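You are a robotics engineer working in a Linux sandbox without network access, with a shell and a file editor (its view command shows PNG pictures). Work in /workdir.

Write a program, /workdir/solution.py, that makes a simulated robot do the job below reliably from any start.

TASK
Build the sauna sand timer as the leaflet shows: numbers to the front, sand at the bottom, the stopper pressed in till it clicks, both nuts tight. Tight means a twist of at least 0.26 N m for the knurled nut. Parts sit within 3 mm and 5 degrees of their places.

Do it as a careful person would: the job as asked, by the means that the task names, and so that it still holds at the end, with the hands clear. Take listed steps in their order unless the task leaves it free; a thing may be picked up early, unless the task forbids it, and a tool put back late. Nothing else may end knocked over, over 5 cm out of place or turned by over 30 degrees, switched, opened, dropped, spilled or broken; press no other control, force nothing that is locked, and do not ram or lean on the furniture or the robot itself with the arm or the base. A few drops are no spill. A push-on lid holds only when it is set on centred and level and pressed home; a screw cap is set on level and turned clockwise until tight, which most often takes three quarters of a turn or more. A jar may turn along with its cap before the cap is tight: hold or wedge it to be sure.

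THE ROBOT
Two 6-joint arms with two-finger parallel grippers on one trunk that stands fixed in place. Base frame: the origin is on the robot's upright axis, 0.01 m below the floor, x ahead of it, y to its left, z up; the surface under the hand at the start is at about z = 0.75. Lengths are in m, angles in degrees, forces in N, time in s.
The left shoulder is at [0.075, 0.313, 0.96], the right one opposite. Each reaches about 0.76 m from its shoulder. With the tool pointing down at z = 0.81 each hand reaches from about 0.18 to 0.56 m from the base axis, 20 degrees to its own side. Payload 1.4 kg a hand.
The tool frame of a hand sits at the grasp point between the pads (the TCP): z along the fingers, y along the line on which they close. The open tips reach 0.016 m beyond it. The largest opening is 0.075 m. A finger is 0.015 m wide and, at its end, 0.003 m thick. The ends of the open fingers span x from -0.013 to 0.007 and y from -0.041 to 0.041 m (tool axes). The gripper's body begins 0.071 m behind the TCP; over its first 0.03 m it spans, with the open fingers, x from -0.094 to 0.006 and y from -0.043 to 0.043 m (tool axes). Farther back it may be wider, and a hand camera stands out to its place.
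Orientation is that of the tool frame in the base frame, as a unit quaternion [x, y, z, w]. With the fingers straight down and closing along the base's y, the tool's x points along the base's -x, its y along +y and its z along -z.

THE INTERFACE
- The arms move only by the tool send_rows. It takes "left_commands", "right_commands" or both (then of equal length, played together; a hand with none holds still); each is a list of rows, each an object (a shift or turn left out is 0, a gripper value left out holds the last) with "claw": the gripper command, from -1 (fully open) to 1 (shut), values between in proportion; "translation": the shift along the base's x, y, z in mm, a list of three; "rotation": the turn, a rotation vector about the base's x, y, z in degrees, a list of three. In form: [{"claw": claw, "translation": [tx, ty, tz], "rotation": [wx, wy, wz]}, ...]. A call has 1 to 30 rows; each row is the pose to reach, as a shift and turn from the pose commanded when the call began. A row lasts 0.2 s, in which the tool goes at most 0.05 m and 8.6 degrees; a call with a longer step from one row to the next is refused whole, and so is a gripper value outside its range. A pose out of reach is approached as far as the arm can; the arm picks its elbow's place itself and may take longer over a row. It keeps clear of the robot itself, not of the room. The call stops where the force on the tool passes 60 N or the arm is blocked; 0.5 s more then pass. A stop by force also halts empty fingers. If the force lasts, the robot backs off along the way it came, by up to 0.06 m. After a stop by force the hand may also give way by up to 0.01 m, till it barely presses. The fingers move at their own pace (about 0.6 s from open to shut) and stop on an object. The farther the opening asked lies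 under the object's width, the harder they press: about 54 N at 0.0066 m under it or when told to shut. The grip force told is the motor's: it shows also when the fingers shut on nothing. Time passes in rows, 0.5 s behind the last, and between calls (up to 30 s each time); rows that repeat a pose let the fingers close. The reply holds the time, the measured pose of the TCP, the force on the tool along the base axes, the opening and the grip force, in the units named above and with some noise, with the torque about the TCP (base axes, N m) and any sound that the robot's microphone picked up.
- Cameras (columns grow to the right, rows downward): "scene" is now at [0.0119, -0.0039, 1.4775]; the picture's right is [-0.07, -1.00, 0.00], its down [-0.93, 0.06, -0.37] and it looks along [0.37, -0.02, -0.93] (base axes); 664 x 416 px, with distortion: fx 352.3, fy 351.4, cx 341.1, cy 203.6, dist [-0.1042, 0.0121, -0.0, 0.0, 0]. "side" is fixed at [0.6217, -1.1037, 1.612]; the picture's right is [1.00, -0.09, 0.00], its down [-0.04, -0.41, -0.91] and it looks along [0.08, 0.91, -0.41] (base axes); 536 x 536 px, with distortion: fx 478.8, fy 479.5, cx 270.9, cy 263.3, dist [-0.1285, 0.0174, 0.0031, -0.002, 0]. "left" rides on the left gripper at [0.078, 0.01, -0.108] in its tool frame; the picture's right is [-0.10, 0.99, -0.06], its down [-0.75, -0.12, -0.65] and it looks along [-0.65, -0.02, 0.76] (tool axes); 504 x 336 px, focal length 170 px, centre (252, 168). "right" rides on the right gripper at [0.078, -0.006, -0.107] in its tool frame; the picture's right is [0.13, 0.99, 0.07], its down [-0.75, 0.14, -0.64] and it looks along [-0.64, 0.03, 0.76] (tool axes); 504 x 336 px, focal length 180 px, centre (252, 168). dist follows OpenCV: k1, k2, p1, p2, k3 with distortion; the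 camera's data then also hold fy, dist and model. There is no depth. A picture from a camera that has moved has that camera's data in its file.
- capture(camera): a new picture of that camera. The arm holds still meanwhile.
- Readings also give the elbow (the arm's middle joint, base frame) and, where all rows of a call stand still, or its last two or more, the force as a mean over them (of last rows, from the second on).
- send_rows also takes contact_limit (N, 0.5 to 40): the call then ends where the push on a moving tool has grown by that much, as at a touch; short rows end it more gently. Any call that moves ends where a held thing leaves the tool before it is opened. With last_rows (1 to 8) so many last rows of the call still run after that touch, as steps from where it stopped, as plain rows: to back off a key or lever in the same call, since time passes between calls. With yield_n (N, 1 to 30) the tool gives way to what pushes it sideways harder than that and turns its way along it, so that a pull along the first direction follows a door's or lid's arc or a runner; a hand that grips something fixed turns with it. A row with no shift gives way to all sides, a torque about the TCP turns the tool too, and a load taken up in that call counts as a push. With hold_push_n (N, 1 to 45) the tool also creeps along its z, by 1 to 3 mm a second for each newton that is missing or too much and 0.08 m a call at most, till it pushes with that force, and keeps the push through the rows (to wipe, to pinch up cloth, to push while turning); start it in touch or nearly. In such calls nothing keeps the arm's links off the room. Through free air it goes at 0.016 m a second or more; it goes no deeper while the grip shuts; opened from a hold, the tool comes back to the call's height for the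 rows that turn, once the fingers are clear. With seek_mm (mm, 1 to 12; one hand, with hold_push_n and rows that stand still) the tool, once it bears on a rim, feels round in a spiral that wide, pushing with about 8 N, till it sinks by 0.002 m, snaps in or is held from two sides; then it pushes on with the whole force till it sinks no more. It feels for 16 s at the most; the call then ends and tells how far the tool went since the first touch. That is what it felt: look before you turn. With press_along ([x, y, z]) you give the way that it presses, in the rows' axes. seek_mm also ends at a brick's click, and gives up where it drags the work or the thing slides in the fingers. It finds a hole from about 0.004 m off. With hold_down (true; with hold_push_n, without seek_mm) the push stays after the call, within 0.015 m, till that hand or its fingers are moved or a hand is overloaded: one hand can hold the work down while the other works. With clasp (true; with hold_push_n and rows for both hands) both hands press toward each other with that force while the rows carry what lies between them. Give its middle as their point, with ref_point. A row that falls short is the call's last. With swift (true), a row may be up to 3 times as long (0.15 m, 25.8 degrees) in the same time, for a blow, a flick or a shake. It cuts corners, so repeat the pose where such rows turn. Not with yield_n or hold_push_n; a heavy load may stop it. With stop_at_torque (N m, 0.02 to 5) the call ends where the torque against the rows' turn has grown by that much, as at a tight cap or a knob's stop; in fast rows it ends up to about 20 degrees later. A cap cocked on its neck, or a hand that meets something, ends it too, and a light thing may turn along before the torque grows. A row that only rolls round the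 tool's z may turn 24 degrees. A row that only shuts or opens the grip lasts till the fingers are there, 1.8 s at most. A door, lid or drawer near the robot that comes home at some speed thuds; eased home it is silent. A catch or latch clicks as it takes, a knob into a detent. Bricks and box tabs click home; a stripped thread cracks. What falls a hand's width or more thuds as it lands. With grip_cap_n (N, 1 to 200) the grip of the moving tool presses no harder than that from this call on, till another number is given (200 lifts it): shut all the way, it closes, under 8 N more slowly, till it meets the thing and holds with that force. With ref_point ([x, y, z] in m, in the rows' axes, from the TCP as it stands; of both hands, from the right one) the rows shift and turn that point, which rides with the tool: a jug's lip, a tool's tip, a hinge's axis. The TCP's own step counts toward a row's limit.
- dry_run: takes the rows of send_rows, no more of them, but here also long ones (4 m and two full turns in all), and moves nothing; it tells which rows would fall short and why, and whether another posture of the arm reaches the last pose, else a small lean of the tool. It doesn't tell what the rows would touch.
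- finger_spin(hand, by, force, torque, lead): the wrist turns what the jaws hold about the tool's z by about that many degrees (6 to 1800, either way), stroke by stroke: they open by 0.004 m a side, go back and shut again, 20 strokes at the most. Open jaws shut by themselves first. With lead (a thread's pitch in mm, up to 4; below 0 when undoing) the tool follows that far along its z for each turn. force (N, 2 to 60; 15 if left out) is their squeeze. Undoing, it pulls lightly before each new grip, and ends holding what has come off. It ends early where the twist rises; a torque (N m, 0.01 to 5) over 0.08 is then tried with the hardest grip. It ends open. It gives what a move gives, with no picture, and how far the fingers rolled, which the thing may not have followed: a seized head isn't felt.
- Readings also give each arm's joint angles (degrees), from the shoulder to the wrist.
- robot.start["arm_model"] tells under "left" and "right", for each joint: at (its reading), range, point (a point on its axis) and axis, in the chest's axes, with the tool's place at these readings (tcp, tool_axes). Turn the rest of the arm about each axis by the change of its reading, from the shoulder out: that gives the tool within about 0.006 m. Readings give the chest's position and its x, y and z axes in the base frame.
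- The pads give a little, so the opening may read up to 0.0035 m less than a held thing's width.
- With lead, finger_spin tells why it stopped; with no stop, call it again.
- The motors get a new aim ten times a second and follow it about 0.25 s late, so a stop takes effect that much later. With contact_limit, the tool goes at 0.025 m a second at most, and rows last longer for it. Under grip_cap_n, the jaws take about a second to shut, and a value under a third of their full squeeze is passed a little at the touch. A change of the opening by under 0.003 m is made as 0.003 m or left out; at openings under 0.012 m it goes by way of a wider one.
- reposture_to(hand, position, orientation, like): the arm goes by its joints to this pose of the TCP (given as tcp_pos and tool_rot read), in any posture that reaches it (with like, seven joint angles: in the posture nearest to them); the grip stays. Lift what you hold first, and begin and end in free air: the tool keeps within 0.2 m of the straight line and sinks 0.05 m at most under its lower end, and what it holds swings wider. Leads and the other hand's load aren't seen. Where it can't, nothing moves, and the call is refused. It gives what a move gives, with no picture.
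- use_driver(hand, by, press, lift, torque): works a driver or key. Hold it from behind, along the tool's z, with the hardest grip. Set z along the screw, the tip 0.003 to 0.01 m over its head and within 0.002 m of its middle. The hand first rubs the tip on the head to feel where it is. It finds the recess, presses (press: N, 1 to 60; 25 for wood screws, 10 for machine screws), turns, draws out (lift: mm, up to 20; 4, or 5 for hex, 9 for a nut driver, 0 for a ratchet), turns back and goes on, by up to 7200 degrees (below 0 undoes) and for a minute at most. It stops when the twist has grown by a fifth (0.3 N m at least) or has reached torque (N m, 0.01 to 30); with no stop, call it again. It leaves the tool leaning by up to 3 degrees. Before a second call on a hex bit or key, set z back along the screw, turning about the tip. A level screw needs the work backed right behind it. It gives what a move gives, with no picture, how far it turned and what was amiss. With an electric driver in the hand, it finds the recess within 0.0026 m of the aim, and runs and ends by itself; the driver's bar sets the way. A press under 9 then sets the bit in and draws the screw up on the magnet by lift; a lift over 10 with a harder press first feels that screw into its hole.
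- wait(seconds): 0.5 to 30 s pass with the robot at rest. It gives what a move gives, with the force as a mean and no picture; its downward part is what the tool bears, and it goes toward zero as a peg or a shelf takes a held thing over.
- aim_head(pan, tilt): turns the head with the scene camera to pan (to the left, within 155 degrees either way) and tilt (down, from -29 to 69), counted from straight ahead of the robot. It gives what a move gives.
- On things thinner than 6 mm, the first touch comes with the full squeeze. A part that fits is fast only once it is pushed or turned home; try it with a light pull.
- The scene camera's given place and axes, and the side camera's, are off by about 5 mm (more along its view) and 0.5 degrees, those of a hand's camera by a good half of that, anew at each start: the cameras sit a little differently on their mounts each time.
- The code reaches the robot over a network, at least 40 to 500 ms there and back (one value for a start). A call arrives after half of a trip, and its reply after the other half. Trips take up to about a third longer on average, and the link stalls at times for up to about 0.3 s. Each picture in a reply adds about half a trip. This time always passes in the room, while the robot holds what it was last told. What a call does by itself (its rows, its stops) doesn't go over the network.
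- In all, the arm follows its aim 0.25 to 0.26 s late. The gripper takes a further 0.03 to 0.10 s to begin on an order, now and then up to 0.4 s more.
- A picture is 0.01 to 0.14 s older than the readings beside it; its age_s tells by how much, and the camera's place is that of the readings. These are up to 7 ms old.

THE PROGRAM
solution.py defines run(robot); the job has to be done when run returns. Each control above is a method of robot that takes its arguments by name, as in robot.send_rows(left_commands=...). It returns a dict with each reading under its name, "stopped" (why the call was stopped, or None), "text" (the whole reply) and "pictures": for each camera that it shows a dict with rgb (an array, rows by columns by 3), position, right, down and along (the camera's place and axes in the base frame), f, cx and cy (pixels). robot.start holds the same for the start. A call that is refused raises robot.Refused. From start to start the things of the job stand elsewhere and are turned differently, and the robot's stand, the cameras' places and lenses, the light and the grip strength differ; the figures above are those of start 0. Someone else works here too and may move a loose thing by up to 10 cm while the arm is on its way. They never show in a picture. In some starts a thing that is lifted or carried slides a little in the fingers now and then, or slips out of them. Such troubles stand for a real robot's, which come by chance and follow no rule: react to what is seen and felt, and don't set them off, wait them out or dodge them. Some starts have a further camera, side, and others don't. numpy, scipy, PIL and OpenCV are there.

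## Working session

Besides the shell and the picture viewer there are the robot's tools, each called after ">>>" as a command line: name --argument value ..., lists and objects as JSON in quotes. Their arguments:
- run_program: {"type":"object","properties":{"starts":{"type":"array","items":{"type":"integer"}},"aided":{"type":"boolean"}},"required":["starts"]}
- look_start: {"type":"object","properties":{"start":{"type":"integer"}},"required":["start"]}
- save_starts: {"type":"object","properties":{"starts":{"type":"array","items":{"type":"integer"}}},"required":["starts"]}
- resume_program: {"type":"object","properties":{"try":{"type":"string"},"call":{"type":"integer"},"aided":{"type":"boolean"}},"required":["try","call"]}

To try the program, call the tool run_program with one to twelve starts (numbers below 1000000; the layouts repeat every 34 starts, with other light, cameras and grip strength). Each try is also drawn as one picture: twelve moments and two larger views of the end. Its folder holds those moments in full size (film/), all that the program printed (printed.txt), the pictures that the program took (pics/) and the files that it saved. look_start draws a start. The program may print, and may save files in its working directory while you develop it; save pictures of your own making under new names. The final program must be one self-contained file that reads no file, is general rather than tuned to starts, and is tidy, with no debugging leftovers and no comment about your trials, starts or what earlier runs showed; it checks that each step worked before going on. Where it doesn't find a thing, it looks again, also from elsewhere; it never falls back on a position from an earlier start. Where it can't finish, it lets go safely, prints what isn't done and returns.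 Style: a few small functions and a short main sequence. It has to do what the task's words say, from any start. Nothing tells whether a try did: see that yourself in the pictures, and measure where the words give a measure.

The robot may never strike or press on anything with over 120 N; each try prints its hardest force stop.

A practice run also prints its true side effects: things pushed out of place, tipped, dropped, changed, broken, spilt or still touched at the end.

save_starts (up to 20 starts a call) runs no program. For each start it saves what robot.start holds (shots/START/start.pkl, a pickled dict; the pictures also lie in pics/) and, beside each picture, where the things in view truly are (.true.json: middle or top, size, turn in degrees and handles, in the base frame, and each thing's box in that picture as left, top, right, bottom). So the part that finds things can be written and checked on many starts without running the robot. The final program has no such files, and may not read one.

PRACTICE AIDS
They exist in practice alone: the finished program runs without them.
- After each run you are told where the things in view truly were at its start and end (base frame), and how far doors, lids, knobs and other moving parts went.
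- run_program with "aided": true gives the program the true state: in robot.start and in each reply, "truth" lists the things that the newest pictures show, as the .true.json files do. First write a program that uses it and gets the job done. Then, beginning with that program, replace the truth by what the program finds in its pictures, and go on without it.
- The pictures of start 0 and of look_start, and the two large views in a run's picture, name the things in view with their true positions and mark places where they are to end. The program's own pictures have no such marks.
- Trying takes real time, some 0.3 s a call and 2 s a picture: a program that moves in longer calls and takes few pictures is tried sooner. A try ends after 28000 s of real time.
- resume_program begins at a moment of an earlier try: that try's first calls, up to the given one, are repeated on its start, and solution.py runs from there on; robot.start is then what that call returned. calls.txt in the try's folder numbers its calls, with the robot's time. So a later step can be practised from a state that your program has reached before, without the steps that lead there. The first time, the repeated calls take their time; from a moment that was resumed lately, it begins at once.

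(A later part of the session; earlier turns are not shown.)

```bash
cd /workdir; cat src/65_rig.py src/80_steps.py
```

```text
# ---------------------------------------------------------------- moving and looking

EMPTY = 0.0015
STIFFNESS = np.array([80, 78, 80, 14, 10, 10])
FRICTION_BAND = np.array([0, 2.0, 1.3, 1.3, 0, 0]) * DEG
PARKED = {hand: tool_pose((0.3, 0.53 * SIDE[hand], 1.0), 30 * SIDE[hand] * DEG, 70 * DEG) for hand in HANDS}


def line(A, B, step):
    """Poses from A to B, without A, a step or four degrees apart."""
    length = max(np.linalg.norm((B - A)[:3, 3]) / step, np.linalg.norm(turn_between(A, B)) / (4 * DEG))
    return [between(A, B, share) for share in np.linspace(0, 1, int(length) + 2)[1:]]


class Rig:
    """The robot together with the model. All poses are true ones, not the readings."""

    def __init__(self, robot):
        self.robot, self.model, self.told = robot, Model(), {}
        self.take_in(robot.start)
        self.aim = dict(self.told)
        self.parked = set()

    def take_in(self, reply):
        self.reply = reply
        for hand in HANDS:
            axes = Rotation.from_quat(reply[hand + "_tool_rot"]).as_matrix()
            self.told[hand] = pose(reply[hand + "_tcp_pos"], axes)
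            self.model.read(hand, self.told[hand], reply[hand + "_gripper_width"])

    def force(self, hand):
        return np.array(self.reply[hand + "_ft_force"])

    def twist(self, hand, name):
        """The torque with which a part resists being turned clockwise."""
        lever = (self.model.where(hand) - self.model.where(name))[:3, 3]
        return self.reply[hand + "_ft_torque"][2] + np.cross(lever, self.force(hand))[2]

    def leaning(self, hand, point):
        """How far each joint has to be told to go on for the hand to press straight down on a point with 1 N."""
        joints = self.model.joints[hand] + self.model.joint_errors(hand)
        (_, points, axes), root = arm_frames(hand, joints), self.model.root_error(hand)
        return -np.cross(axes @ root[:3, :3].T, point - carry(root, points))[:, 2] / STIFFNESS

    def load(self, hand):
        """The part in a hand and its pose there, if any."""
        return next(((n, self.model.values[n]) for n in KIT if self.model.parents.get(n) == hand), None)

    def picture(self, camera):
        picture = Picture(camera, self.robot.capture(camera=camera)["pictures"][camera])
        if camera in HANDS and camera + " lens" not in self.model.values:
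            self.model.put(camera + " lens", inverse(self.told[camera]) @ picture.told_pose,
                           doubt(2.5, 3.5, 0.35, 0.35), camera)
        return picture

    def look(self, *cameras, unsure=()):
        self.take_in(self.robot.wait(seconds=0.5))
        pictures = [self.picture(camera) for camera in cameras]
        for picture in pictures:
            align(self.model, picture, unsure)
        return pictures

    def send(self, hand, aims, claw=None, **options):
        """Sends poses as rows, with more rows between those that lie too far apart."""
        poses = []
        for A, B in zip([self.aim[hand]] + aims, aims):
            count = int(max(np.linalg.norm((B - A)[:3, 3]) / 0.048, np.linalg.norm(turn_between(A, B)) / (8.2 * DEG)))
            poses += [between(A, B, share) for share in np.linspace(0, 1, count + 2)[1:]]
        poses = [pose(T[:3, 3].round(4), T[:3, :3]) for T in poses]
        for first in range(0, len(poses), 20):
            chunk, start = poses[first:first + 20], self.aim[hand]
            rows = [{"translation": ((T - start)[:3, 3] / MM).tolist(),
                     "rotation": (turn_between(start, T) / DEG).tolist(),
                     **({} if claw is None else {"claw": claw})} for T in chunk]
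            self.take_in(self.robot.send_rows(**{hand + "_commands": rows}, **options))
            self.aim[hand] = chunk[-1]
            if self.reply["stopped"] or "out of reach" in self.reply["text"]:
                self.aim[hand] = self.told[hand]
                raise Trouble(self.reply["stopped"] or f"the {hand} hand fell short")

    def drive(self, hand, path, **options):
        self.parked.discard(hand)
        self.send(hand, [arm_frames(hand, joints)[0] for joints in path], **options)

    def follow(self, hand, poses, **options):
        path, spares = zip(*(self.model.joints_for(hand, T) for T in poses))
        if min(spares) < 0.002 or np.any((path < JOINT_LOW + 1.5 * DEG) | (path > JOINT_HIGH - 1.5 * DEG)):
            raise Trouble(f"the {hand} hand can't reach there")
        self.drive(hand, path, **options)

    def command(self, hand):
        """Where the hand would be if it had no friction and touched nothing."""
        return self.model.hand_at(hand, joint_angles(hand, self.aim[hand])[0])

    def lag(self, hand):
        return (self.model.where(hand) - self.command(hand))[2, 3]

    def slide(self, hand, T, step=0.01):
        self.follow(hand, line(self.command(hand), T, step))

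    def corrected(self, hand, tip, shift, twist):
        """The command that shifts a frame which rides with the hand, and turns the hand about it."""
        start = self.command(hand) @ tip
        return pose(start[:3, 3] + shift, Rotation.from_rotvec(twist).as_matrix() @ start[:3, :3]) @ inverse(tip)

    def turned(self, hand, at, angle):
        """The command that turns the hand clockwise about the upright through a pose."""
        centre = pose(at[:3, 3] + (self.command(hand) - self.model.where(hand))[:3, 3])
        return centre @ turn(2, -angle) @ inverse(centre) @ self.command(hand)

    def nudge(self, hand, tip, shift, twist=(0, 0, 0)):
        start, end = self.command(hand), self.corrected(hand, tip, shift, twist)
        shares = np.linspace(0, 1, 2 + int(np.sqrt(np.linalg.norm(shift) / (0.7 * MM))))[1:]
        self.follow(hand, [between(start, end, np.sin(share * np.pi / 2)) for share in shares] + [end])

    def hop(self, hand, tip, shift, twist=(0, 0, 0)):
        """Shifts by way of a higher point, so that the joints' friction is as on a steady way down."""
        end = self.corrected(hand, tip, shift, twist)
        start, low, high = (self.model.joints_for(hand, T)[0] for T in (self.command(hand), end, lifted(end, 0.012)))
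        top = high + np.tanh((high - low) / (0.35 * DEG)) * FRICTION_BAND
        path = [start + top - low, (start - low) / 2 + top, top, (top + high) / 2]
        path += [low + share * (high - low) for share in (0.95, 0.7, 0.47, 0.3, 0.17, 0.07, 0, 0)]
        self.follow(hand, [self.model.hand_at(hand, joints) for joints in path])

    def settle(self, hand, tip, goal, within=1.2 * MM):
        """Brings a frame that rides with the hand down onto a pose, in ever smaller steps.

        Friction lets the arm run true only while none of its big joints turns back, so the last
        corrections are made outward as it sinks, and sideways by the wrist alone.
        """
        for count in range(20):
            now = self.model.where(hand) @ tip
            miss, twist = (goal - now)[:3, 3], turn_between(now, goal)
            _, points, axes = arm_frames(hand, self.model.joints[hand])
            outward, swing = np.cross(axes[1], UP), np.cross(axes[4], now[:3, 3] - points[4])
            out, aside = np.linalg.solve(np.column_stack([outward, unit(swing)])[:2], miss[:2])
            drop = (0.3 * MM - 0.55 * miss[2]) * (miss[2] < -1 * MM)
            say('   settle', out / MM, aside / MM, miss[2] / MM, twist / DEG, self.lag(hand) / MM)
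            if miss[2] > 2.5 * MM or abs(out) > 1.5 * within + 0.7 * drop or abs(aside) > 3 * MM + drop:
                self.hop(hand, tip, miss + 5 * MM * UP, twist)
            elif drop > 5 * MM:
                self.nudge(hand, tip, np.append(0.7 * miss[:2], -drop), 0.7 * twist)
            elif drop or abs(aside) > within:
                angle = np.sign(aside) * max(0.7 * abs(aside), 0.6 * MM) / np.linalg.norm(swing)
                angle *= abs(aside) > 0.7 * within
                shift = np.clip(0.7 * out, -0.35 * drop, 0.35 * drop) * outward + angle * swing - drop * UP
                self.nudge(hand, tip, shift, angle * axes[4])
            else:
                return count == 0

    def travel(self, hand, T):
        path = Room(self.model, hand).way_to(T, self.load(hand))
        if not path:
            raise Trouble(f"the {hand} hand has no clear way")
        self.drive(hand, path)

    def park(self, hand):
        if hand not in self.parked:
            self.travel(hand, PARKED[hand])
            self.parked.add(hand)

    def seek(self, hand, reach):
        """Feels round for the hole under the held part."""
        self.take_in(self.robot.send_rows(**{hand + "_commands": [{}] * 3}, hold_push_n=4, seek_mm=reach / MM,
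                                          press_along=[0, 0, -1]))
        self.aim[hand] = self.told[hand]

    def open(self, hand, opening):
        if abs(opening - self.model.opening[hand]) > 3 * MM:
            self.send(hand, [self.aim[hand]], claw=max(-1.0, 1 - 2 * opening / FULL_OPENING))

    def shut(self, hand, squeeze):
        self.send(hand, [self.aim[hand]], claw=1.0, grip_cap_n=squeeze)


# ---------------------------------------------------------------- taking parts

SLIP = np.array([4 * MM, 0.5 * MM, 4 * MM, 3 * DEG, 8 * DEG, 2 * DEG])
NUDGED = doubt(0.5, 0, 0, 0.4)


def confirm(rig, pictures, name, doubts):
    """Says if the part is about where it is thought to be, and follows it if it has shifted."""
    model = rig.model
    trial = refit(model, pictures, name, doubts)
    before, after = (edge_lengths(m, pictures, name)[0] for m in (model, trial))
    say('sight', name, sighting(model, pictures, name), sighting(trial, pictures, name), before, after)
    if after > 1.15 * before + 1 and is_seen(trial, pictures, name):
        say('SHIFTED', name, (trial.values[name] - model.values[name])[:3, 3] / MM, turn_between(model.values[name], trial.values[name]) / DEG)
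        model.adopt(trial)
    return is_seen(model, pictures, name)


def on_mat(model, name):
    """The point of the board under a part."""
    return model.where(name, "board")[:3, 3] * (1, 1, 0)


def take_stock(rig):
    """Looks over the mat with the hands out of the way, and follows loose parts that were moved."""
    model = rig.model
    for hand in HANDS:
        rig.park(hand)
    pictures = rig.look("scene")
    for name in PARTS:
        if model.parents[name] == "board" and sighting(model, pictures, name) < 0.6 * CLEAR[kind(name)]:
            say('missing', name, sighting(model, pictures, name))
            locate(model, pictures[0], name, on_mat(model, name), 0.12)


def search_for(rig, name):
    """Looks for a part with the hands' cameras: where it was last, and then all over the mat."""
    model = rig.model
    for near in (on_mat(model, name), *grid(0.25, 0, 0.25)):
        hand, T = steepest_pose(model, carry(model.where("board"), near * (1, 0.5, 0) + (0, -0.05, 0.19)))
        rig.park(OTHER[hand])
        rig.travel(hand, T)
        pictures = rig.look(hand, unsure=[name])
        if confirm(rig, pictures, name, doubt(5, 0.5, 0.5, 3)) or any(
                locate(model, pictures[0], name, near, 0.18, fallen) for fallen in (False, True)):
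            return
    raise Trouble(f"the {name} is nowhere to be seen")


def print_on_scale(model, picture):
    """Which face of the scale the picture shows (1 for the front), and how clearly it bears print."""
    T = inverse(model.camera_frame(picture)[0]) @ model.where("scale")
    side = -np.sign(inverse(T)[1, 3])
    face = (grid(21, 28, 1)[:, [0, 2, 1]] + (0, -2.5 * side, 52)).reshape(57, 43, 3) * MM * model.size
    shade = sample(picture.tint[..., 2], picture.project(carry(T, face)))
    return side, np.percentile(cv2.morphologyEx(shade, cv2.MORPH_BLACKHAT, np.ones((11, 1))), 90)


def read_scale(rig):
    """Looks at a face of the scale from close by, to tell its front from its back."""
    model, at = rig.model, rig.model.where("scale")
    targets, along = carry(at, KIT["scale"].corners), at[:3, 1] + (0.01, 0, 0)
    score, T, hand = max(((*view_pose(model, hand, targets, along), hand) for hand in HANDS), key=score_of)
    if not score:
        raise Trouble("the scale's face can't be seen")
    rig.park(OTHER[hand])
    rig.travel(hand, T)
    pictures = rig.look(hand)
    if not confirm(rig, pictures, "scale", doubt(5, 0.5, 2, 8)):
        raise Trouble("the scale is no longer there")
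    side, marks = print_on_scale(model, pictures[0])
    say('marks', side, marks)
    if (marks > 0.05) != (side > 0):
        model.turn_round("scale")


def look_in_hand(rig, name, cameras, unrest=0.06):
    """Sees how the held part lies in the fingers now."""
    model = rig.model
    model.unsettle(name, SLIP * unrest)
    pictures = rig.look(*cameras)
    if model.opening[model.parents[name]] < EMPTY:
        raise Trouble(f"the {name} has slipped out")
    return confirm(rig, pictures, name, SLIP)


def clearing_height(model, name, T):
    """How far the hand has to rise from T till its fingertips are well above the part."""
    return max(0.02, carry(model.where(name), KIT[name].cloud * model.size)[:, 2].max() + 0.035 - T[2, 3])


def take(rig, name):
    model, grip = rig.model, choose_grip(rig.model, name)
    hand = grip.hand

    def goal(height):
        return lifted(model.where(name) @ grip.pose, height)

    def open_for(height):
        rig.open(hand, Room(model, hand).best_opening(goal(height), grip.width)[1])

    rig.park(OTHER[hand])
    open_for(0.008)
    rig.travel(hand, goal(clearing_height(model, name, goal(0))))
    for height in (0.008, 0):
        if not confirm(rig, rig.look(hand), name, doubt(5, 0.5, 0.5, 3)):
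            raise Trouble(f"the {name} is no longer there")
        open_for(height)
        rig.settle(hand, PINCH, goal(height) @ PINCH, 1.2 * MM + height / 4)
        say('off', (model.where(hand) - goal(height))[:3, 3] / MM, model.opening[hand] / MM)
    rig.shut(hand, PARTS[name].squeeze)
    say('width', grip.width / MM, model.opening[hand] / MM, rig.reply[hand + '_finger_force'])
    if model.opening[hand] < EMPTY or abs(model.opening[hand] + 1 * MM - grip.width) > 4 * MM:
        raise Trouble(f"the fingers missed the {name}")
    model.hang(name, hand)
    model.unsettle(name, doubt(1, 0, 0, 0))
    rig.slide(hand, lifted(model.where(hand), 0.04), 0.005)
    look_in_hand(rig, name, [hand], 0.2)


# ---------------------------------------------------------------- putting parts down

def watch(rig, name, poses):
    """Brings the free hand's camera beside the held part's poses, if it can. Gives the cameras to look with."""
    model, hand = rig.model, rig.model.parents[name]
    works = [at @ inverse(model.values[name]) for at in poses]
    targets = carry(poses[-1], np.vstack([circle(12, z, sides=6) for z in (-8, 2, 8)]) * MM)
    along = np.cross(UP, (poses[-1] - works[-1] @ model.values[hand + " lens"])[:3, 3])
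    score, T = view_pose(model, OTHER[hand], targets, along, works)
    say('view', score)
    if score:
        with contextlib.suppress(Trouble):
            rig.travel(OTHER[hand], T)
            return [hand, OTHER[hand]]
    rig.park(OTHER[hand])
    return [hand]


def hover(rig, name, cameras, level, heights):
    """Brings the held part down over a pose, looking as it goes. `level` gives that pose at a height."""
    model, hand = rig.model, rig.model.parents[name]
    look_in_hand(rig, name, cameras, 0.15)
    rig.settle(hand, model.values[name], level(0.01), 1.5 * MM)
    for height in heights:
        look_in_hand(rig, name, cameras)
        say('held', model.values[name][:3, 3] / MM, (inverse(level(0)) @ model.where(name))[:3, 3] / MM, turn_between(level(0), model.where(name)) / DEG)
        if rig.settle(hand, model.values[name], level(height), 0.6 * MM) and height == heights[-1]:
            break


def lower(rig, name, goal, stride):
    """Lowers the held part to a pose. Says if it got there, or met something on the way."""
    model, hand, held_back = rig.model, rig.model.parents[name], 0
    while held_back < 5 * MM:
        miss = (goal - model.where(name))[:3, 3]
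        say('   lower', miss / MM, rig.lag(hand) / MM, rig.force(hand))
        if miss[2] > -1.2 * MM:
            return True
        drop = min(stride, max(2 * MM, -0.6 * miss[2]))
        rig.nudge(hand, model.values[name], np.append(0.5 * miss[:2] * (drop > 5 * MM), -drop))
        sunk = (goal - model.where(name))[2, 3] - miss[2]
        held_back = 0 if sunk > 0.6 * drop else held_back + drop - sunk
    say('STUCK', (inverse(model.where('base'))[:3, :3] @ (model.where(name) - goal)[:3, 3]) / MM, rig.force(hand))
    return False


def work_in(rig, name, goal, stride):
    """Lowers the held part, and feels round for the way in if it meets a rim. Says if it got to the pose."""
    if not lower(rig, name, goal, stride) and (rig.model.where(name) - goal)[2, 3] > 2 * MM:
        rig.seek(rig.model.parents[name], 2.5 * MM)
        say('SOUGHT', (rig.model.where(name) - goal)[:3, 3] / MM)
    return (rig.model.where(name) - goal)[2, 3] < 2 * MM


def start_thread(rig, name):
    """Sets the held nut on its rod and turns it a little. Says if it then holds against a light pull."""
    model, hand = rig.model, rig.model.parents[name]
    lower(rig, name, place_of(model, name), 2 * MM)
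    turns = (rig.turned(hand, model.where(name), angle * DEG) for angle in range(4, 61, 4))
    rig.follow(hand, [rig.command(hand), *itertools.takewhile(lambda T: ease(model, hand, T) > 0, turns)])
    height = model.where(name)[2, 3]
    for rise in (0.012, 0.004, 0.004, 0.004):
        rig.nudge(hand, PINCH, rise * UP)
        say('pull', (model.where(name)[2, 3] - height) / MM, rig.force(hand))
        if rig.force(hand)[2] < -4:
            break
    return model.where(name)[2, 3] < height + 0.005


def let_go(rig, name, parent):
    model, hand = rig.model, rig.model.parents[name]
    model.hang(name, parent)
    room, width = Room(model, hand), model.opening[hand]
    rig.open(hand, room.best_opening(model.where(hand), width)[1])
    rig.slide(hand, lifted(model.where(hand), 0.01 + clearing_height(model, name, model.where(hand))), 0.006)


def set_down(rig, name):
    """Leaves the held part on the mat, where it can be gripped in another way."""
    model, hand, at = rig.model, rig.model.parents[name], choose_stopover(rig.model, name)
    spot = inverse(model.where("board")) @ at
    say('spot', spot[:3, 3] / MM, heading(spot) / DEG, spot[:3, 2])
    rig.park(OTHER[hand])
    rig.travel(hand, lifted(at, 0.03) @ inverse(model.values[name]))
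    for height in (0.01, 0):
        look_in_hand(rig, name, [hand], 0.15)
        rig.settle(hand, model.values[name], lifted(model.where("board") @ spot, height), 1.5 * MM)
    let_go(rig, name, "board")
    model.put(name, spot, resting_doubt(name), "board")
    if not confirm(rig, rig.look(hand), name, doubt(4, 0.2, 0.2, 4)):
        raise Trouble(f"the {name} did not stay standing")
    say('rests', model.values[name][:3, 3] / MM, model.values[name][:2, 2] / DEG)


def insert(rig, name, spin):
    model, hand, rim = rig.model, rig.model.parents[name], rim_height(rig.model, name)

    def level(height):
        return place_of(model, name, rim + height) @ spin

    def enters():
        if kind(name) == "nut":
            return start_thread(rig, name)
        return (lower if PARTS[name].rim == ROD_TOP else work_in)(rig, name, level(-0.0045), 3 * MM)

    rig.park(OTHER[hand])
    rig.travel(hand, way_in(model, name)[1] @ spin @ inverse(model.values[name]))
    for _ in range(6):
        cameras = watch(rig, name, [level(-rim), level(0)]) if _ == 0 else cameras
        hover(rig, name, cameras, level, (0.005, 0.003, 0.003, 0.003))
        if kind(name) == "nut":
            rig.park(OTHER[hand])
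            cameras = [hand]
        if enters():
            break
        rig.slide(hand, level(0.025) @ inverse(model.values[name]), 0.005)
        model.loosen("base", NUDGED)
    else:
        raise Trouble(f"the {name} doesn't go in")
    if kind(name) == "nut":
        rig.nudge(hand, PINCH, rig.lag(hand) * UP)
    else:
        look_in_hand(rig, name, cameras)
        if not work_in(rig, name, level(PARTS[name].slack * MM - rim), 25 * MM):
            raise Trouble(f"the {name} doesn't go all the way in")
    if name == "scale":
        # Twisted a little, it bears on both walls of its slot, which keeps it upright.
        rig.follow(hand, [rig.turned(hand, model.where(name), angle * DEG) for angle in (1, 2, 3, 4)])
    let_go(rig, name, "base")
    height = rim if kind(name) == "nut" else 0
    model.put(name, inverse(model.where("base")) @ level(height - rim), doubt(0.5, 1.5, 0.7, 0.3), "base")
    model.loosen("base", NUDGED)
    seen = confirm(rig, rig.look(*cameras), name, doubt(1, 5, 2, 1))
    say('placed', seen, model.values[name][:3, 3] / MM / model.size, model.values[name][:2, 2] / DEG, 'base', model.values['base'][:3, 3] / MM)


def back_off(rig):
    """Brings both hands up out of the work, and opens those that hold no part."""
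    model = rig.model
    for hand in set(HANDS) - rig.parked:
        load = rig.load(hand)
        if load and model.opening[hand] < EMPTY:
            model.hang(load[0], "board")
        with contextlib.suppress(Trouble):
            if not rig.load(hand):
                rig.open(hand, model.opening[hand] + min(PLAYS))
            rig.slide(hand, lifted(model.where(hand), 0.04), 0.005)


def mount(rig, name):
    """Puts a part in its place, by way of the mat if one grip won't do, and tries again after a mishap."""
    model, missing = rig.model, False
    for _ in range(10):
        try:
            if model.parents[name] not in HANDS:
                take_stock(rig)
                if missing:
                    search_for(rig, name)
                if name == "scale":
                    read_scale(rig)
                take(rig, name)
            missing = False
            score, spin = best_spin(model, name, way_in(model, name))
            say('spin', score)
            if score > 0.05:
                return insert(rig, name, spin)
            set_down(rig, name)
        except Trouble as trouble:
            print(f"Trying again: {trouble}.")
            back_off(rig)
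            missing = True
    raise Trouble(f"the {name} could not be put in")
```

```bash
cd /workdir; cat src/20_shape.py src/30_kit.py src/40_picture.py
```

```text
# ---------------------------------------------------------------- shapes

class Shape:
    """A rigid thing as points on its edges and as convex solids. Sizes are given in mm."""

    def __init__(self, spacing=2.0):
        self.spacing = spacing
        self.points, self.runs, self.faces = np.zeros((0, 3)), np.zeros((0, 3)), np.zeros((0, 2, 3))
        self.sharp = np.zeros(0, bool)
        self.solids = []

    def edges(self, starts, ends, faces, sharp=True, spacing=None):
        starts, ends = np.asarray(starts, float), np.asarray(ends, float)
        lengths = np.linalg.norm(ends - starts, axis=1)
        counts = np.maximum(1, np.round(lengths / (spacing or self.spacing))).astype(int)
        edge = np.repeat(np.arange(len(starts)), counts)
        runs = (ends - starts)[edge] / counts[edge, None]
        steps = np.concatenate([np.arange(n) + 0.5 for n in counts])
        self.points = np.vstack([self.points, (starts[edge] + runs * steps[:, None]) * MM])
        self.runs = np.vstack([self.runs, runs * MM])
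        self.faces = np.vstack([self.faces, np.broadcast_to(faces, (len(starts), 2, 3))[edge]])
        self.sharp = np.append(self.sharp, np.full(len(edge), sharp))
        return self

    def solid(self, corners):
        hull = ConvexHull(np.asarray(corners) * MM)
        self.solids.append((hull.points[hull.vertices], np.unique(hull.equations.round(6), axis=0)))
        return self

    def hull(self, corners, sharp=True, spacing=None):
        hull = ConvexHull(corners)
        ends, faces = [], []
        for i, neighbours in enumerate(hull.neighbors):
            for corner, j in enumerate(neighbours):
                pair = hull.equations[[i, j], :3]
                if i < j and pair[0] @ pair[1] < 0.99999:
                    ends.append(hull.points[np.delete(hull.simplices[i], corner)])
                    faces.append(pair)
        ends = np.array(ends)
        return self.edges(ends[:, 0], ends[:, 1], faces, sharp, spacing).solid(corners)

    def box(self, length, width, low, high, at=(0, 0), spacing=None):
        return self.hull(np.vstack([oblong(length, width, z, at) for z in (low, high)]), True, spacing)

    def outline(self, corners, spacing=None):
        """The rim of a hole or patch on a face that looks up."""
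        return self.edges(corners, np.roll(corners, -1, 0), [UP, UP], True, spacing)

    def turned(self, profile, at=(0, 0), sides=32, opaque=True):
        """A body of revolution from (radius, height) pairs, foot first."""
        rings = [circle(r, z, at, sides) for r, z in profile]
        outward = unit(circle(1, 0, sides=sides) + np.roll(circle(1, 0, sides=sides), -1, 0))
        slopes = unit(np.diff([(0, profile[0][1]), *profile, (0, profile[-1][1])], axis=0))
        normals = [outward * dz - UP * dr for dr, dz in slopes]
        for i, ring in enumerate(rings):
            self.edges(ring, np.roll(ring, -1, 0), np.stack(normals[i:i + 2], 1),
                       slopes[i] @ slopes[i + 1] < 0.5)
        for low, high, normal in zip(rings, rings[1:], normals[1:]):
            if high[0, 2] > low[0, 2]:
                self.edges(low, high, np.stack([np.roll(normal, 1, 0), normal], 1), False)
                if opaque:
                    self.solid(np.vstack([low[::2], high[::2]]))
        return self

    def gaps(self, points):
        """How far the points lie outside the solids at least."""
        return np.min([beyond(planes, points) for _, planes in self.solids], 0)

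    @cached_property
    def corners(self):
        return np.vstack([corners for corners, _ in self.solids])

    @cached_property
    def bounds(self):
        """The planes of the box round the whole thing."""
        points = np.vstack([self.points, self.corners])
        return np.column_stack([np.vstack([np.eye(3), -np.eye(3)]), np.append(-points.max(0), points.min(0))])

    @cached_property
    def middle(self):
        return (self.points.min(0) + self.points.max(0)) / 2

    @cached_property
    def filling(self):
        """Points inside the solids."""
        step = 2.5 * self.spacing * MM
        lines = [np.linspace(low, high, int((high - low) / step) + 2)[1:-1]
                 for low, high in zip(self.corners.min(0), self.corners.max(0))]
        grid = np.stack(np.meshgrid(*lines), -1).reshape(-1, 3)
        return grid[self.gaps(grid) < -1.5 * MM]

    @cached_property
    def cloud(self):
        """Points that stand for the whole thing where room is checked."""
        points = np.vstack([self.corners, self.points, self.filling])
        return points[np.unique((points / (2 * self.spacing * MM)).round(), axis=0, return_index=True)[1]]


def beyond(planes, points):
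    return (planes[:, :3] @ points.T + planes[:, 3:]).max(0)


def circle(radius, z, at=(0, 0), sides=32):
    a = np.arange(sides) * 2 * np.pi / sides
    return np.column_stack([at[0] + radius * np.cos(a), at[1] + radius * np.sin(a), np.full(sides, z)])


def oblong(length, width, z, at=(0, 0)):
    return np.array([(at[0] + i * length / 2, at[1] + j * width / 2, z)
                     for i, j in ((-1, -1), (1, -1), (1, 1), (-1, 1))])


# ---------------------------------------------------------------- the kit and the hands
# Sizes in mm for a kit of size 1. Each thing's frame sits in the middle of its foot;
# on the board and the base, x runs to the robot's right and y away from it.

RODS = ((-56, -3), (56, -3))
SEAT, SLOT = (0, -3), (0, 20.2)
BASE_TOP, ROD_TOP = 20, 146.4
JIG, GLASS_HOLDER, SCALE_HOLDER = (0, 33.5), (-190, 90.5), (-300, 90.5)
SPINDLE_PEGS, WASHER_PEGS, RAILS = ((-290, -50), (-190, -50)), ((240, 0), (310, 0)), ((210, 97), (280, 97))


def mirrored(half):
    """A whole profile from its lower half."""
    return half + [(r, 2 * half[-1][1] - z) for r, z in half[-2::-1]]


def board_shape():
    board = Shape(3).outline(oblong(711.4, 311.4, 0))
    for side in (1, -1):
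        board.box(12, 46, 0, 8.7, (side * 81.7, JIG[1]))
        for row in (1, -1):
            board.box(40, 12, 0, 8.7, (side * 55, JIG[1] + row * 37.7))
    for spindle_peg, washer_peg, rail in zip(SPINDLE_PEGS, WASHER_PEGS, RAILS):
        board.turned([(3.6, 0), (3.6, 30)], spindle_peg, 16).turned([(7, 0), (7, 8)], washer_peg, 16)
        board.box(10, 60, 0, 8, rail)
    return board.box(50, 50, 0, 15.9, GLASS_HOLDER).box(70, 30, 0, 15.8, SCALE_HOLDER)


def base_shape():
    base = Shape(1.5).box(150, 62, 0, BASE_TOP)
    for rod in RODS:
        base.turned([(3.95, BASE_TOP), (3.95, ROD_TOP - 2.6), (3.1, ROD_TOP)], rod, 24)
    return base.outline(circle(13.55, BASE_TOP, SEAT)).outline(oblong(50.9, 6, BASE_TOP, SLOT))


def crossbar_shape():
    crossbar = Shape(1.5).box(150, 44, 0, 14).outline(circle(13.9, 14)).outline(circle(19.2, 14))
    crossbar.solids.clear()
    for side in (1, -1):
        crossbar.outline(circle(4.6, 14, (side * 56, 0)))
        for length, width, at in ((62, 44, (side * 44, 0)), (28, 8, (0, side * 18))):
            crossbar.solid(np.vstack([oblong(length, width, z, at) for z in (0, 14)]))
    return crossbar


def finger_shape(side):
    finger, mirror = Shape(), np.array([1, side, 1])
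    for line in ([(7.3, 0, 14), (7.3, 1.7, 12.6), (7.1, 6.3, -12.2), (7.9, 12.5, -29.2), (7.8, 20.6, -48.2)],
                 [(10.3, 20, -54.2), (12.6, 18.8, -60.2)],
                 [(-4.6, 0, 15.8), (-18.6, 0, -0.2), (-31.6, 0, -21.2), (-39.9, 0, -34.2)]):
        finger.edges(line[:-1] * mirror, line[1:] * mirror, [(1, 0, 0), (1, 0, 0)])
    finger.solid([(7.3, 0, 14), (7.3, 2, 13), (-4.6, 0, 15.8), (-4.6, 2, 15.8), (-18.6, 0, 0),
                  (7.3, 0, -13), (7.3, 6.5, -13), (-27, 0, -13), (-27, 6.5, -13)] * mirror)
    return finger.solid([(7.3, 0, -11), (7.3, 6, -11), (-25, 0, -11), (-25, 6, -11), (8, 21, -50),
                         (11, 0, -71), (11, 20, -71), (-75, 0, -71), (-75, 24, -71)] * mirror)


def palm_shape():
    palm = Shape(4).box(102, 96, -101, -71, (-44, 0))
    return palm.hull(np.vstack([circle(34, z, (-44, 0), 8) for z in (-100, -200)]))


def camera_shape():
    return Shape(3).box(32, 46, -135, -100, (88, 0)).box(100, 30, -145, -115, (40, 0))


def leaflet_shape():
    """The room in which the leaflet may stand behind the board."""
    return Shape(8).hull([(x, y, z) for x in (-300, 300) for y, z in ((195, 0), (265, 255), (300, 255), (300, 0))])


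SPINDLE = Shape(1.5).turned(mirrored([(10.5, 0), (10.5, 11.8), (8.15, 16.2), (10.44, 21), (8.66, 27.3),
                                      (10.41, 40), (10.5, 50)])).outline(circle(4.4, 100))
WASHER = Shape(1.2).turned([(12, 0), (12, 4.3)]).outline(circle(4.4, 4.3))
NUT = Shape(1.2).turned([(13, 0), (13, 13), (11.4, 15.4), (5.5, 18)])
KIT = {
    "mat": Shape(3).outline(oblong(711.4, 311.4, 0)),
    "board": board_shape(),
    "base": base_shape(),
    "scale": Shape(1.5).box(50, 5, 0, 106),
    "glass": Shape(1.5).turned([(12.3, 1.5), (12.3, 36.3)])
                       .turned(mirrored([(13, 0), (13, 40.2), (6.7, 52), (2.9, 58)]), opaque=False),
    "spindle 1": SPINDLE, "spindle 2": SPINDLE,
    "crossbar": crossbar_shape(),
    "stopper": Shape(1.5).turned([(12.6, 0), (13.3, 7), (17, 7), (17, 19.8), (13.8, 23)]),
    "washer 1": WASHER, "washer 2": WASHER,
    "nut 1": NUT, "nut 2": NUT,
}
FINGER = {side: finger_shape(side) for side in (1, -1)}
FINGERS = {f"{hand} finger {side}": (hand, side) for hand in HANDS for side in (1, -1)}
PALM, CAMERA, LEAFLET = palm_shape(), camera_shape(), leaflet_shape()
CHEST = Shape(8).box(40, 800, 860, 960, (140, 0))
SHAPES = {**KIT, **{name: FINGER[side] for name, (_, side) in FINGERS.items()}, "left": PALM, "right": PALM}


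# ---------------------------------------------------------------- pictures

def sample(image, uv):
    """The image's values at any array of pixel positions."""
    flat = uv.reshape(-1, 2).astype(np.float32)
    grid = np.resize(flat, (len(flat) // 1024 + 1, 1024, 2))
    values = cv2.remap(image, grid, None, cv2.INTER_LINEAR, borderMode=cv2.BORDER_REPLICATE)
    return values.reshape(-1, *image.shape[2:])[:len(flat)].reshape(uv.shape[:-1] + image.shape[2:])


class Picture:
    """One picture with its lens, and its edges."""

    def __init__(self, camera, shot):
        self.camera = camera
        self.rgb = shot["rgb"].astype(np.float32)
        self.size = np.array(self.rgb.shape[1::-1])
        axes = Rotation.from_matrix(np.column_stack([shot["right"], shot["down"], shot["along"]]))
        self.told_pose = pose(shot["position"], axes.as_matrix())
        self.focal = np.array([shot["f"], shot.get("fy", shot["f"])])
        self.centre = np.array([shot["cx"], shot["cy"]]) - 0.5
        self.distortion = shot.get("dist")
        self.smooth = cv2.GaussianBlur(self.rgb, (0, 0), 0.6)
        self.grains = {0: self.edge_directions()}
        red, green, blue = np.log(self.smooth + 8).transpose(2, 0, 1)
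        self.tint = np.dstack([red - green, blue - green, green])

    def edge_directions(self):
        """Per pixel, the doubled angle of the edge as a vector that is 1 long at a clear edge."""
        light = cv2.GaussianBlur(self.rgb.mean(2), (0, 0), 2)[..., None] + 40
        gx, gy = (cv2.Scharr(self.smooth, -1, *d) / 32 / light for d in ((1, 0), (0, 1)))
        xx, yy, xy = (gx * gx).sum(2), (gy * gy).sum(2), (gx * gy).sum(2)
        grain = np.dstack([xx - yy, 2 * xy]) / (xx + yy + 0.05 ** 2)[..., None]
        grain[[0, -1]] = grain[:, [0, -1]] = 0
        return grain

    def project(self, points):
        """Pixels of points that are given in the camera's frame."""
        flat = points[..., :2] / np.maximum(points[..., 2:], 1e-3)
        if self.distortion is not None:
            k1, k2, p1, p2, k3 = self.distortion
            x, y = flat[..., :1], flat[..., 1:]
            r = x * x + y * y
            flat = (flat * (1 + k1 * r + k2 * r ** 2 + k3 * r ** 3 + 2 * p1 * y + 2 * p2 * x)
                    + r * [p2, p1])
        return flat * self.focal + self.centre

    def rays(self, uv):
        flat = (np.asarray(uv, float).reshape(-1, 2) - self.centre) / self.focal
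        if self.distortion is not None:
            flat = cv2.undistortPoints(flat[:, None], np.eye(3), np.array(self.distortion, float))[:, 0]
        return np.column_stack([flat, np.ones(len(flat))])

    def shows(self, uv, margin=3):
        return ((uv > margin) & (uv < self.size - 1 - margin)).all(-1)

    def match(self, uv, normals, blur=0):
        """How well the picture's edges at these pixels run across the normals, from -1 to 1."""
        if blur not in self.grains:
            self.grains[blur] = cv2.GaussianBlur(self.grains[0], (0, 0), blur)
        found = sample(self.grains[blur], uv)
        x, y = normals[..., 0], normals[..., 1]
        return found[..., 0] * (x * x - y * y) + found[..., 1] * 2 * x * y

    def mat_edge(self, uv, normals, blur):
        """How much cooler the colour is on the mat's side of these pixels than on the table's."""
        warmth = cv2.GaussianBlur(self.tint[..., 0].clip(-0.15, 0.25), (0, 0), blur)
        return 3 * (sample(warmth, uv - normals * blur) - sample(warmth, uv + normals * blur))

    def edges_across(self, uv, normals, reach, count=4):
        """The clearest edges along each normal: their offsets in pixels, and their strengths."""
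        steps = np.arange(-reach - 1, reach + 1.1, 0.5)
        lines = uv[:, None] + steps[:, None] * normals[:, None]
        along = (normals[:, ::-1] * [1, -1])[:, None]
        colours = sum(sample(self.smooth, lines + shift * along) for shift in (-0.8, 0, 0.8)) / 3
        slope = np.linalg.norm(colours[:, 2:] - colours[:, :-2], axis=2)
        before, peak, after = slope[:, :-2], slope[:, 1:-1], slope[:, 2:]
        offsets = steps[2:-2] + 0.25 * (after - before) / np.maximum(2 * peak - before - after, 1e-6)
        contrast = peak / (colours[:, 2:-2].mean(2) + 40)
        strengths = (np.clip(self.match(lines[:, 2:-2], normals[:, None]), 0, 1) ** 2
                     * contrast / (contrast + 0.1) * ((peak > before) & (peak >= after)))
        best = np.argsort(-strengths, axis=1)[:, :count]
        return (np.clip(np.take_along_axis(offsets, best, 1), -2 * reach, 2 * reach),
                np.take_along_axis(strengths, best, 1))
```

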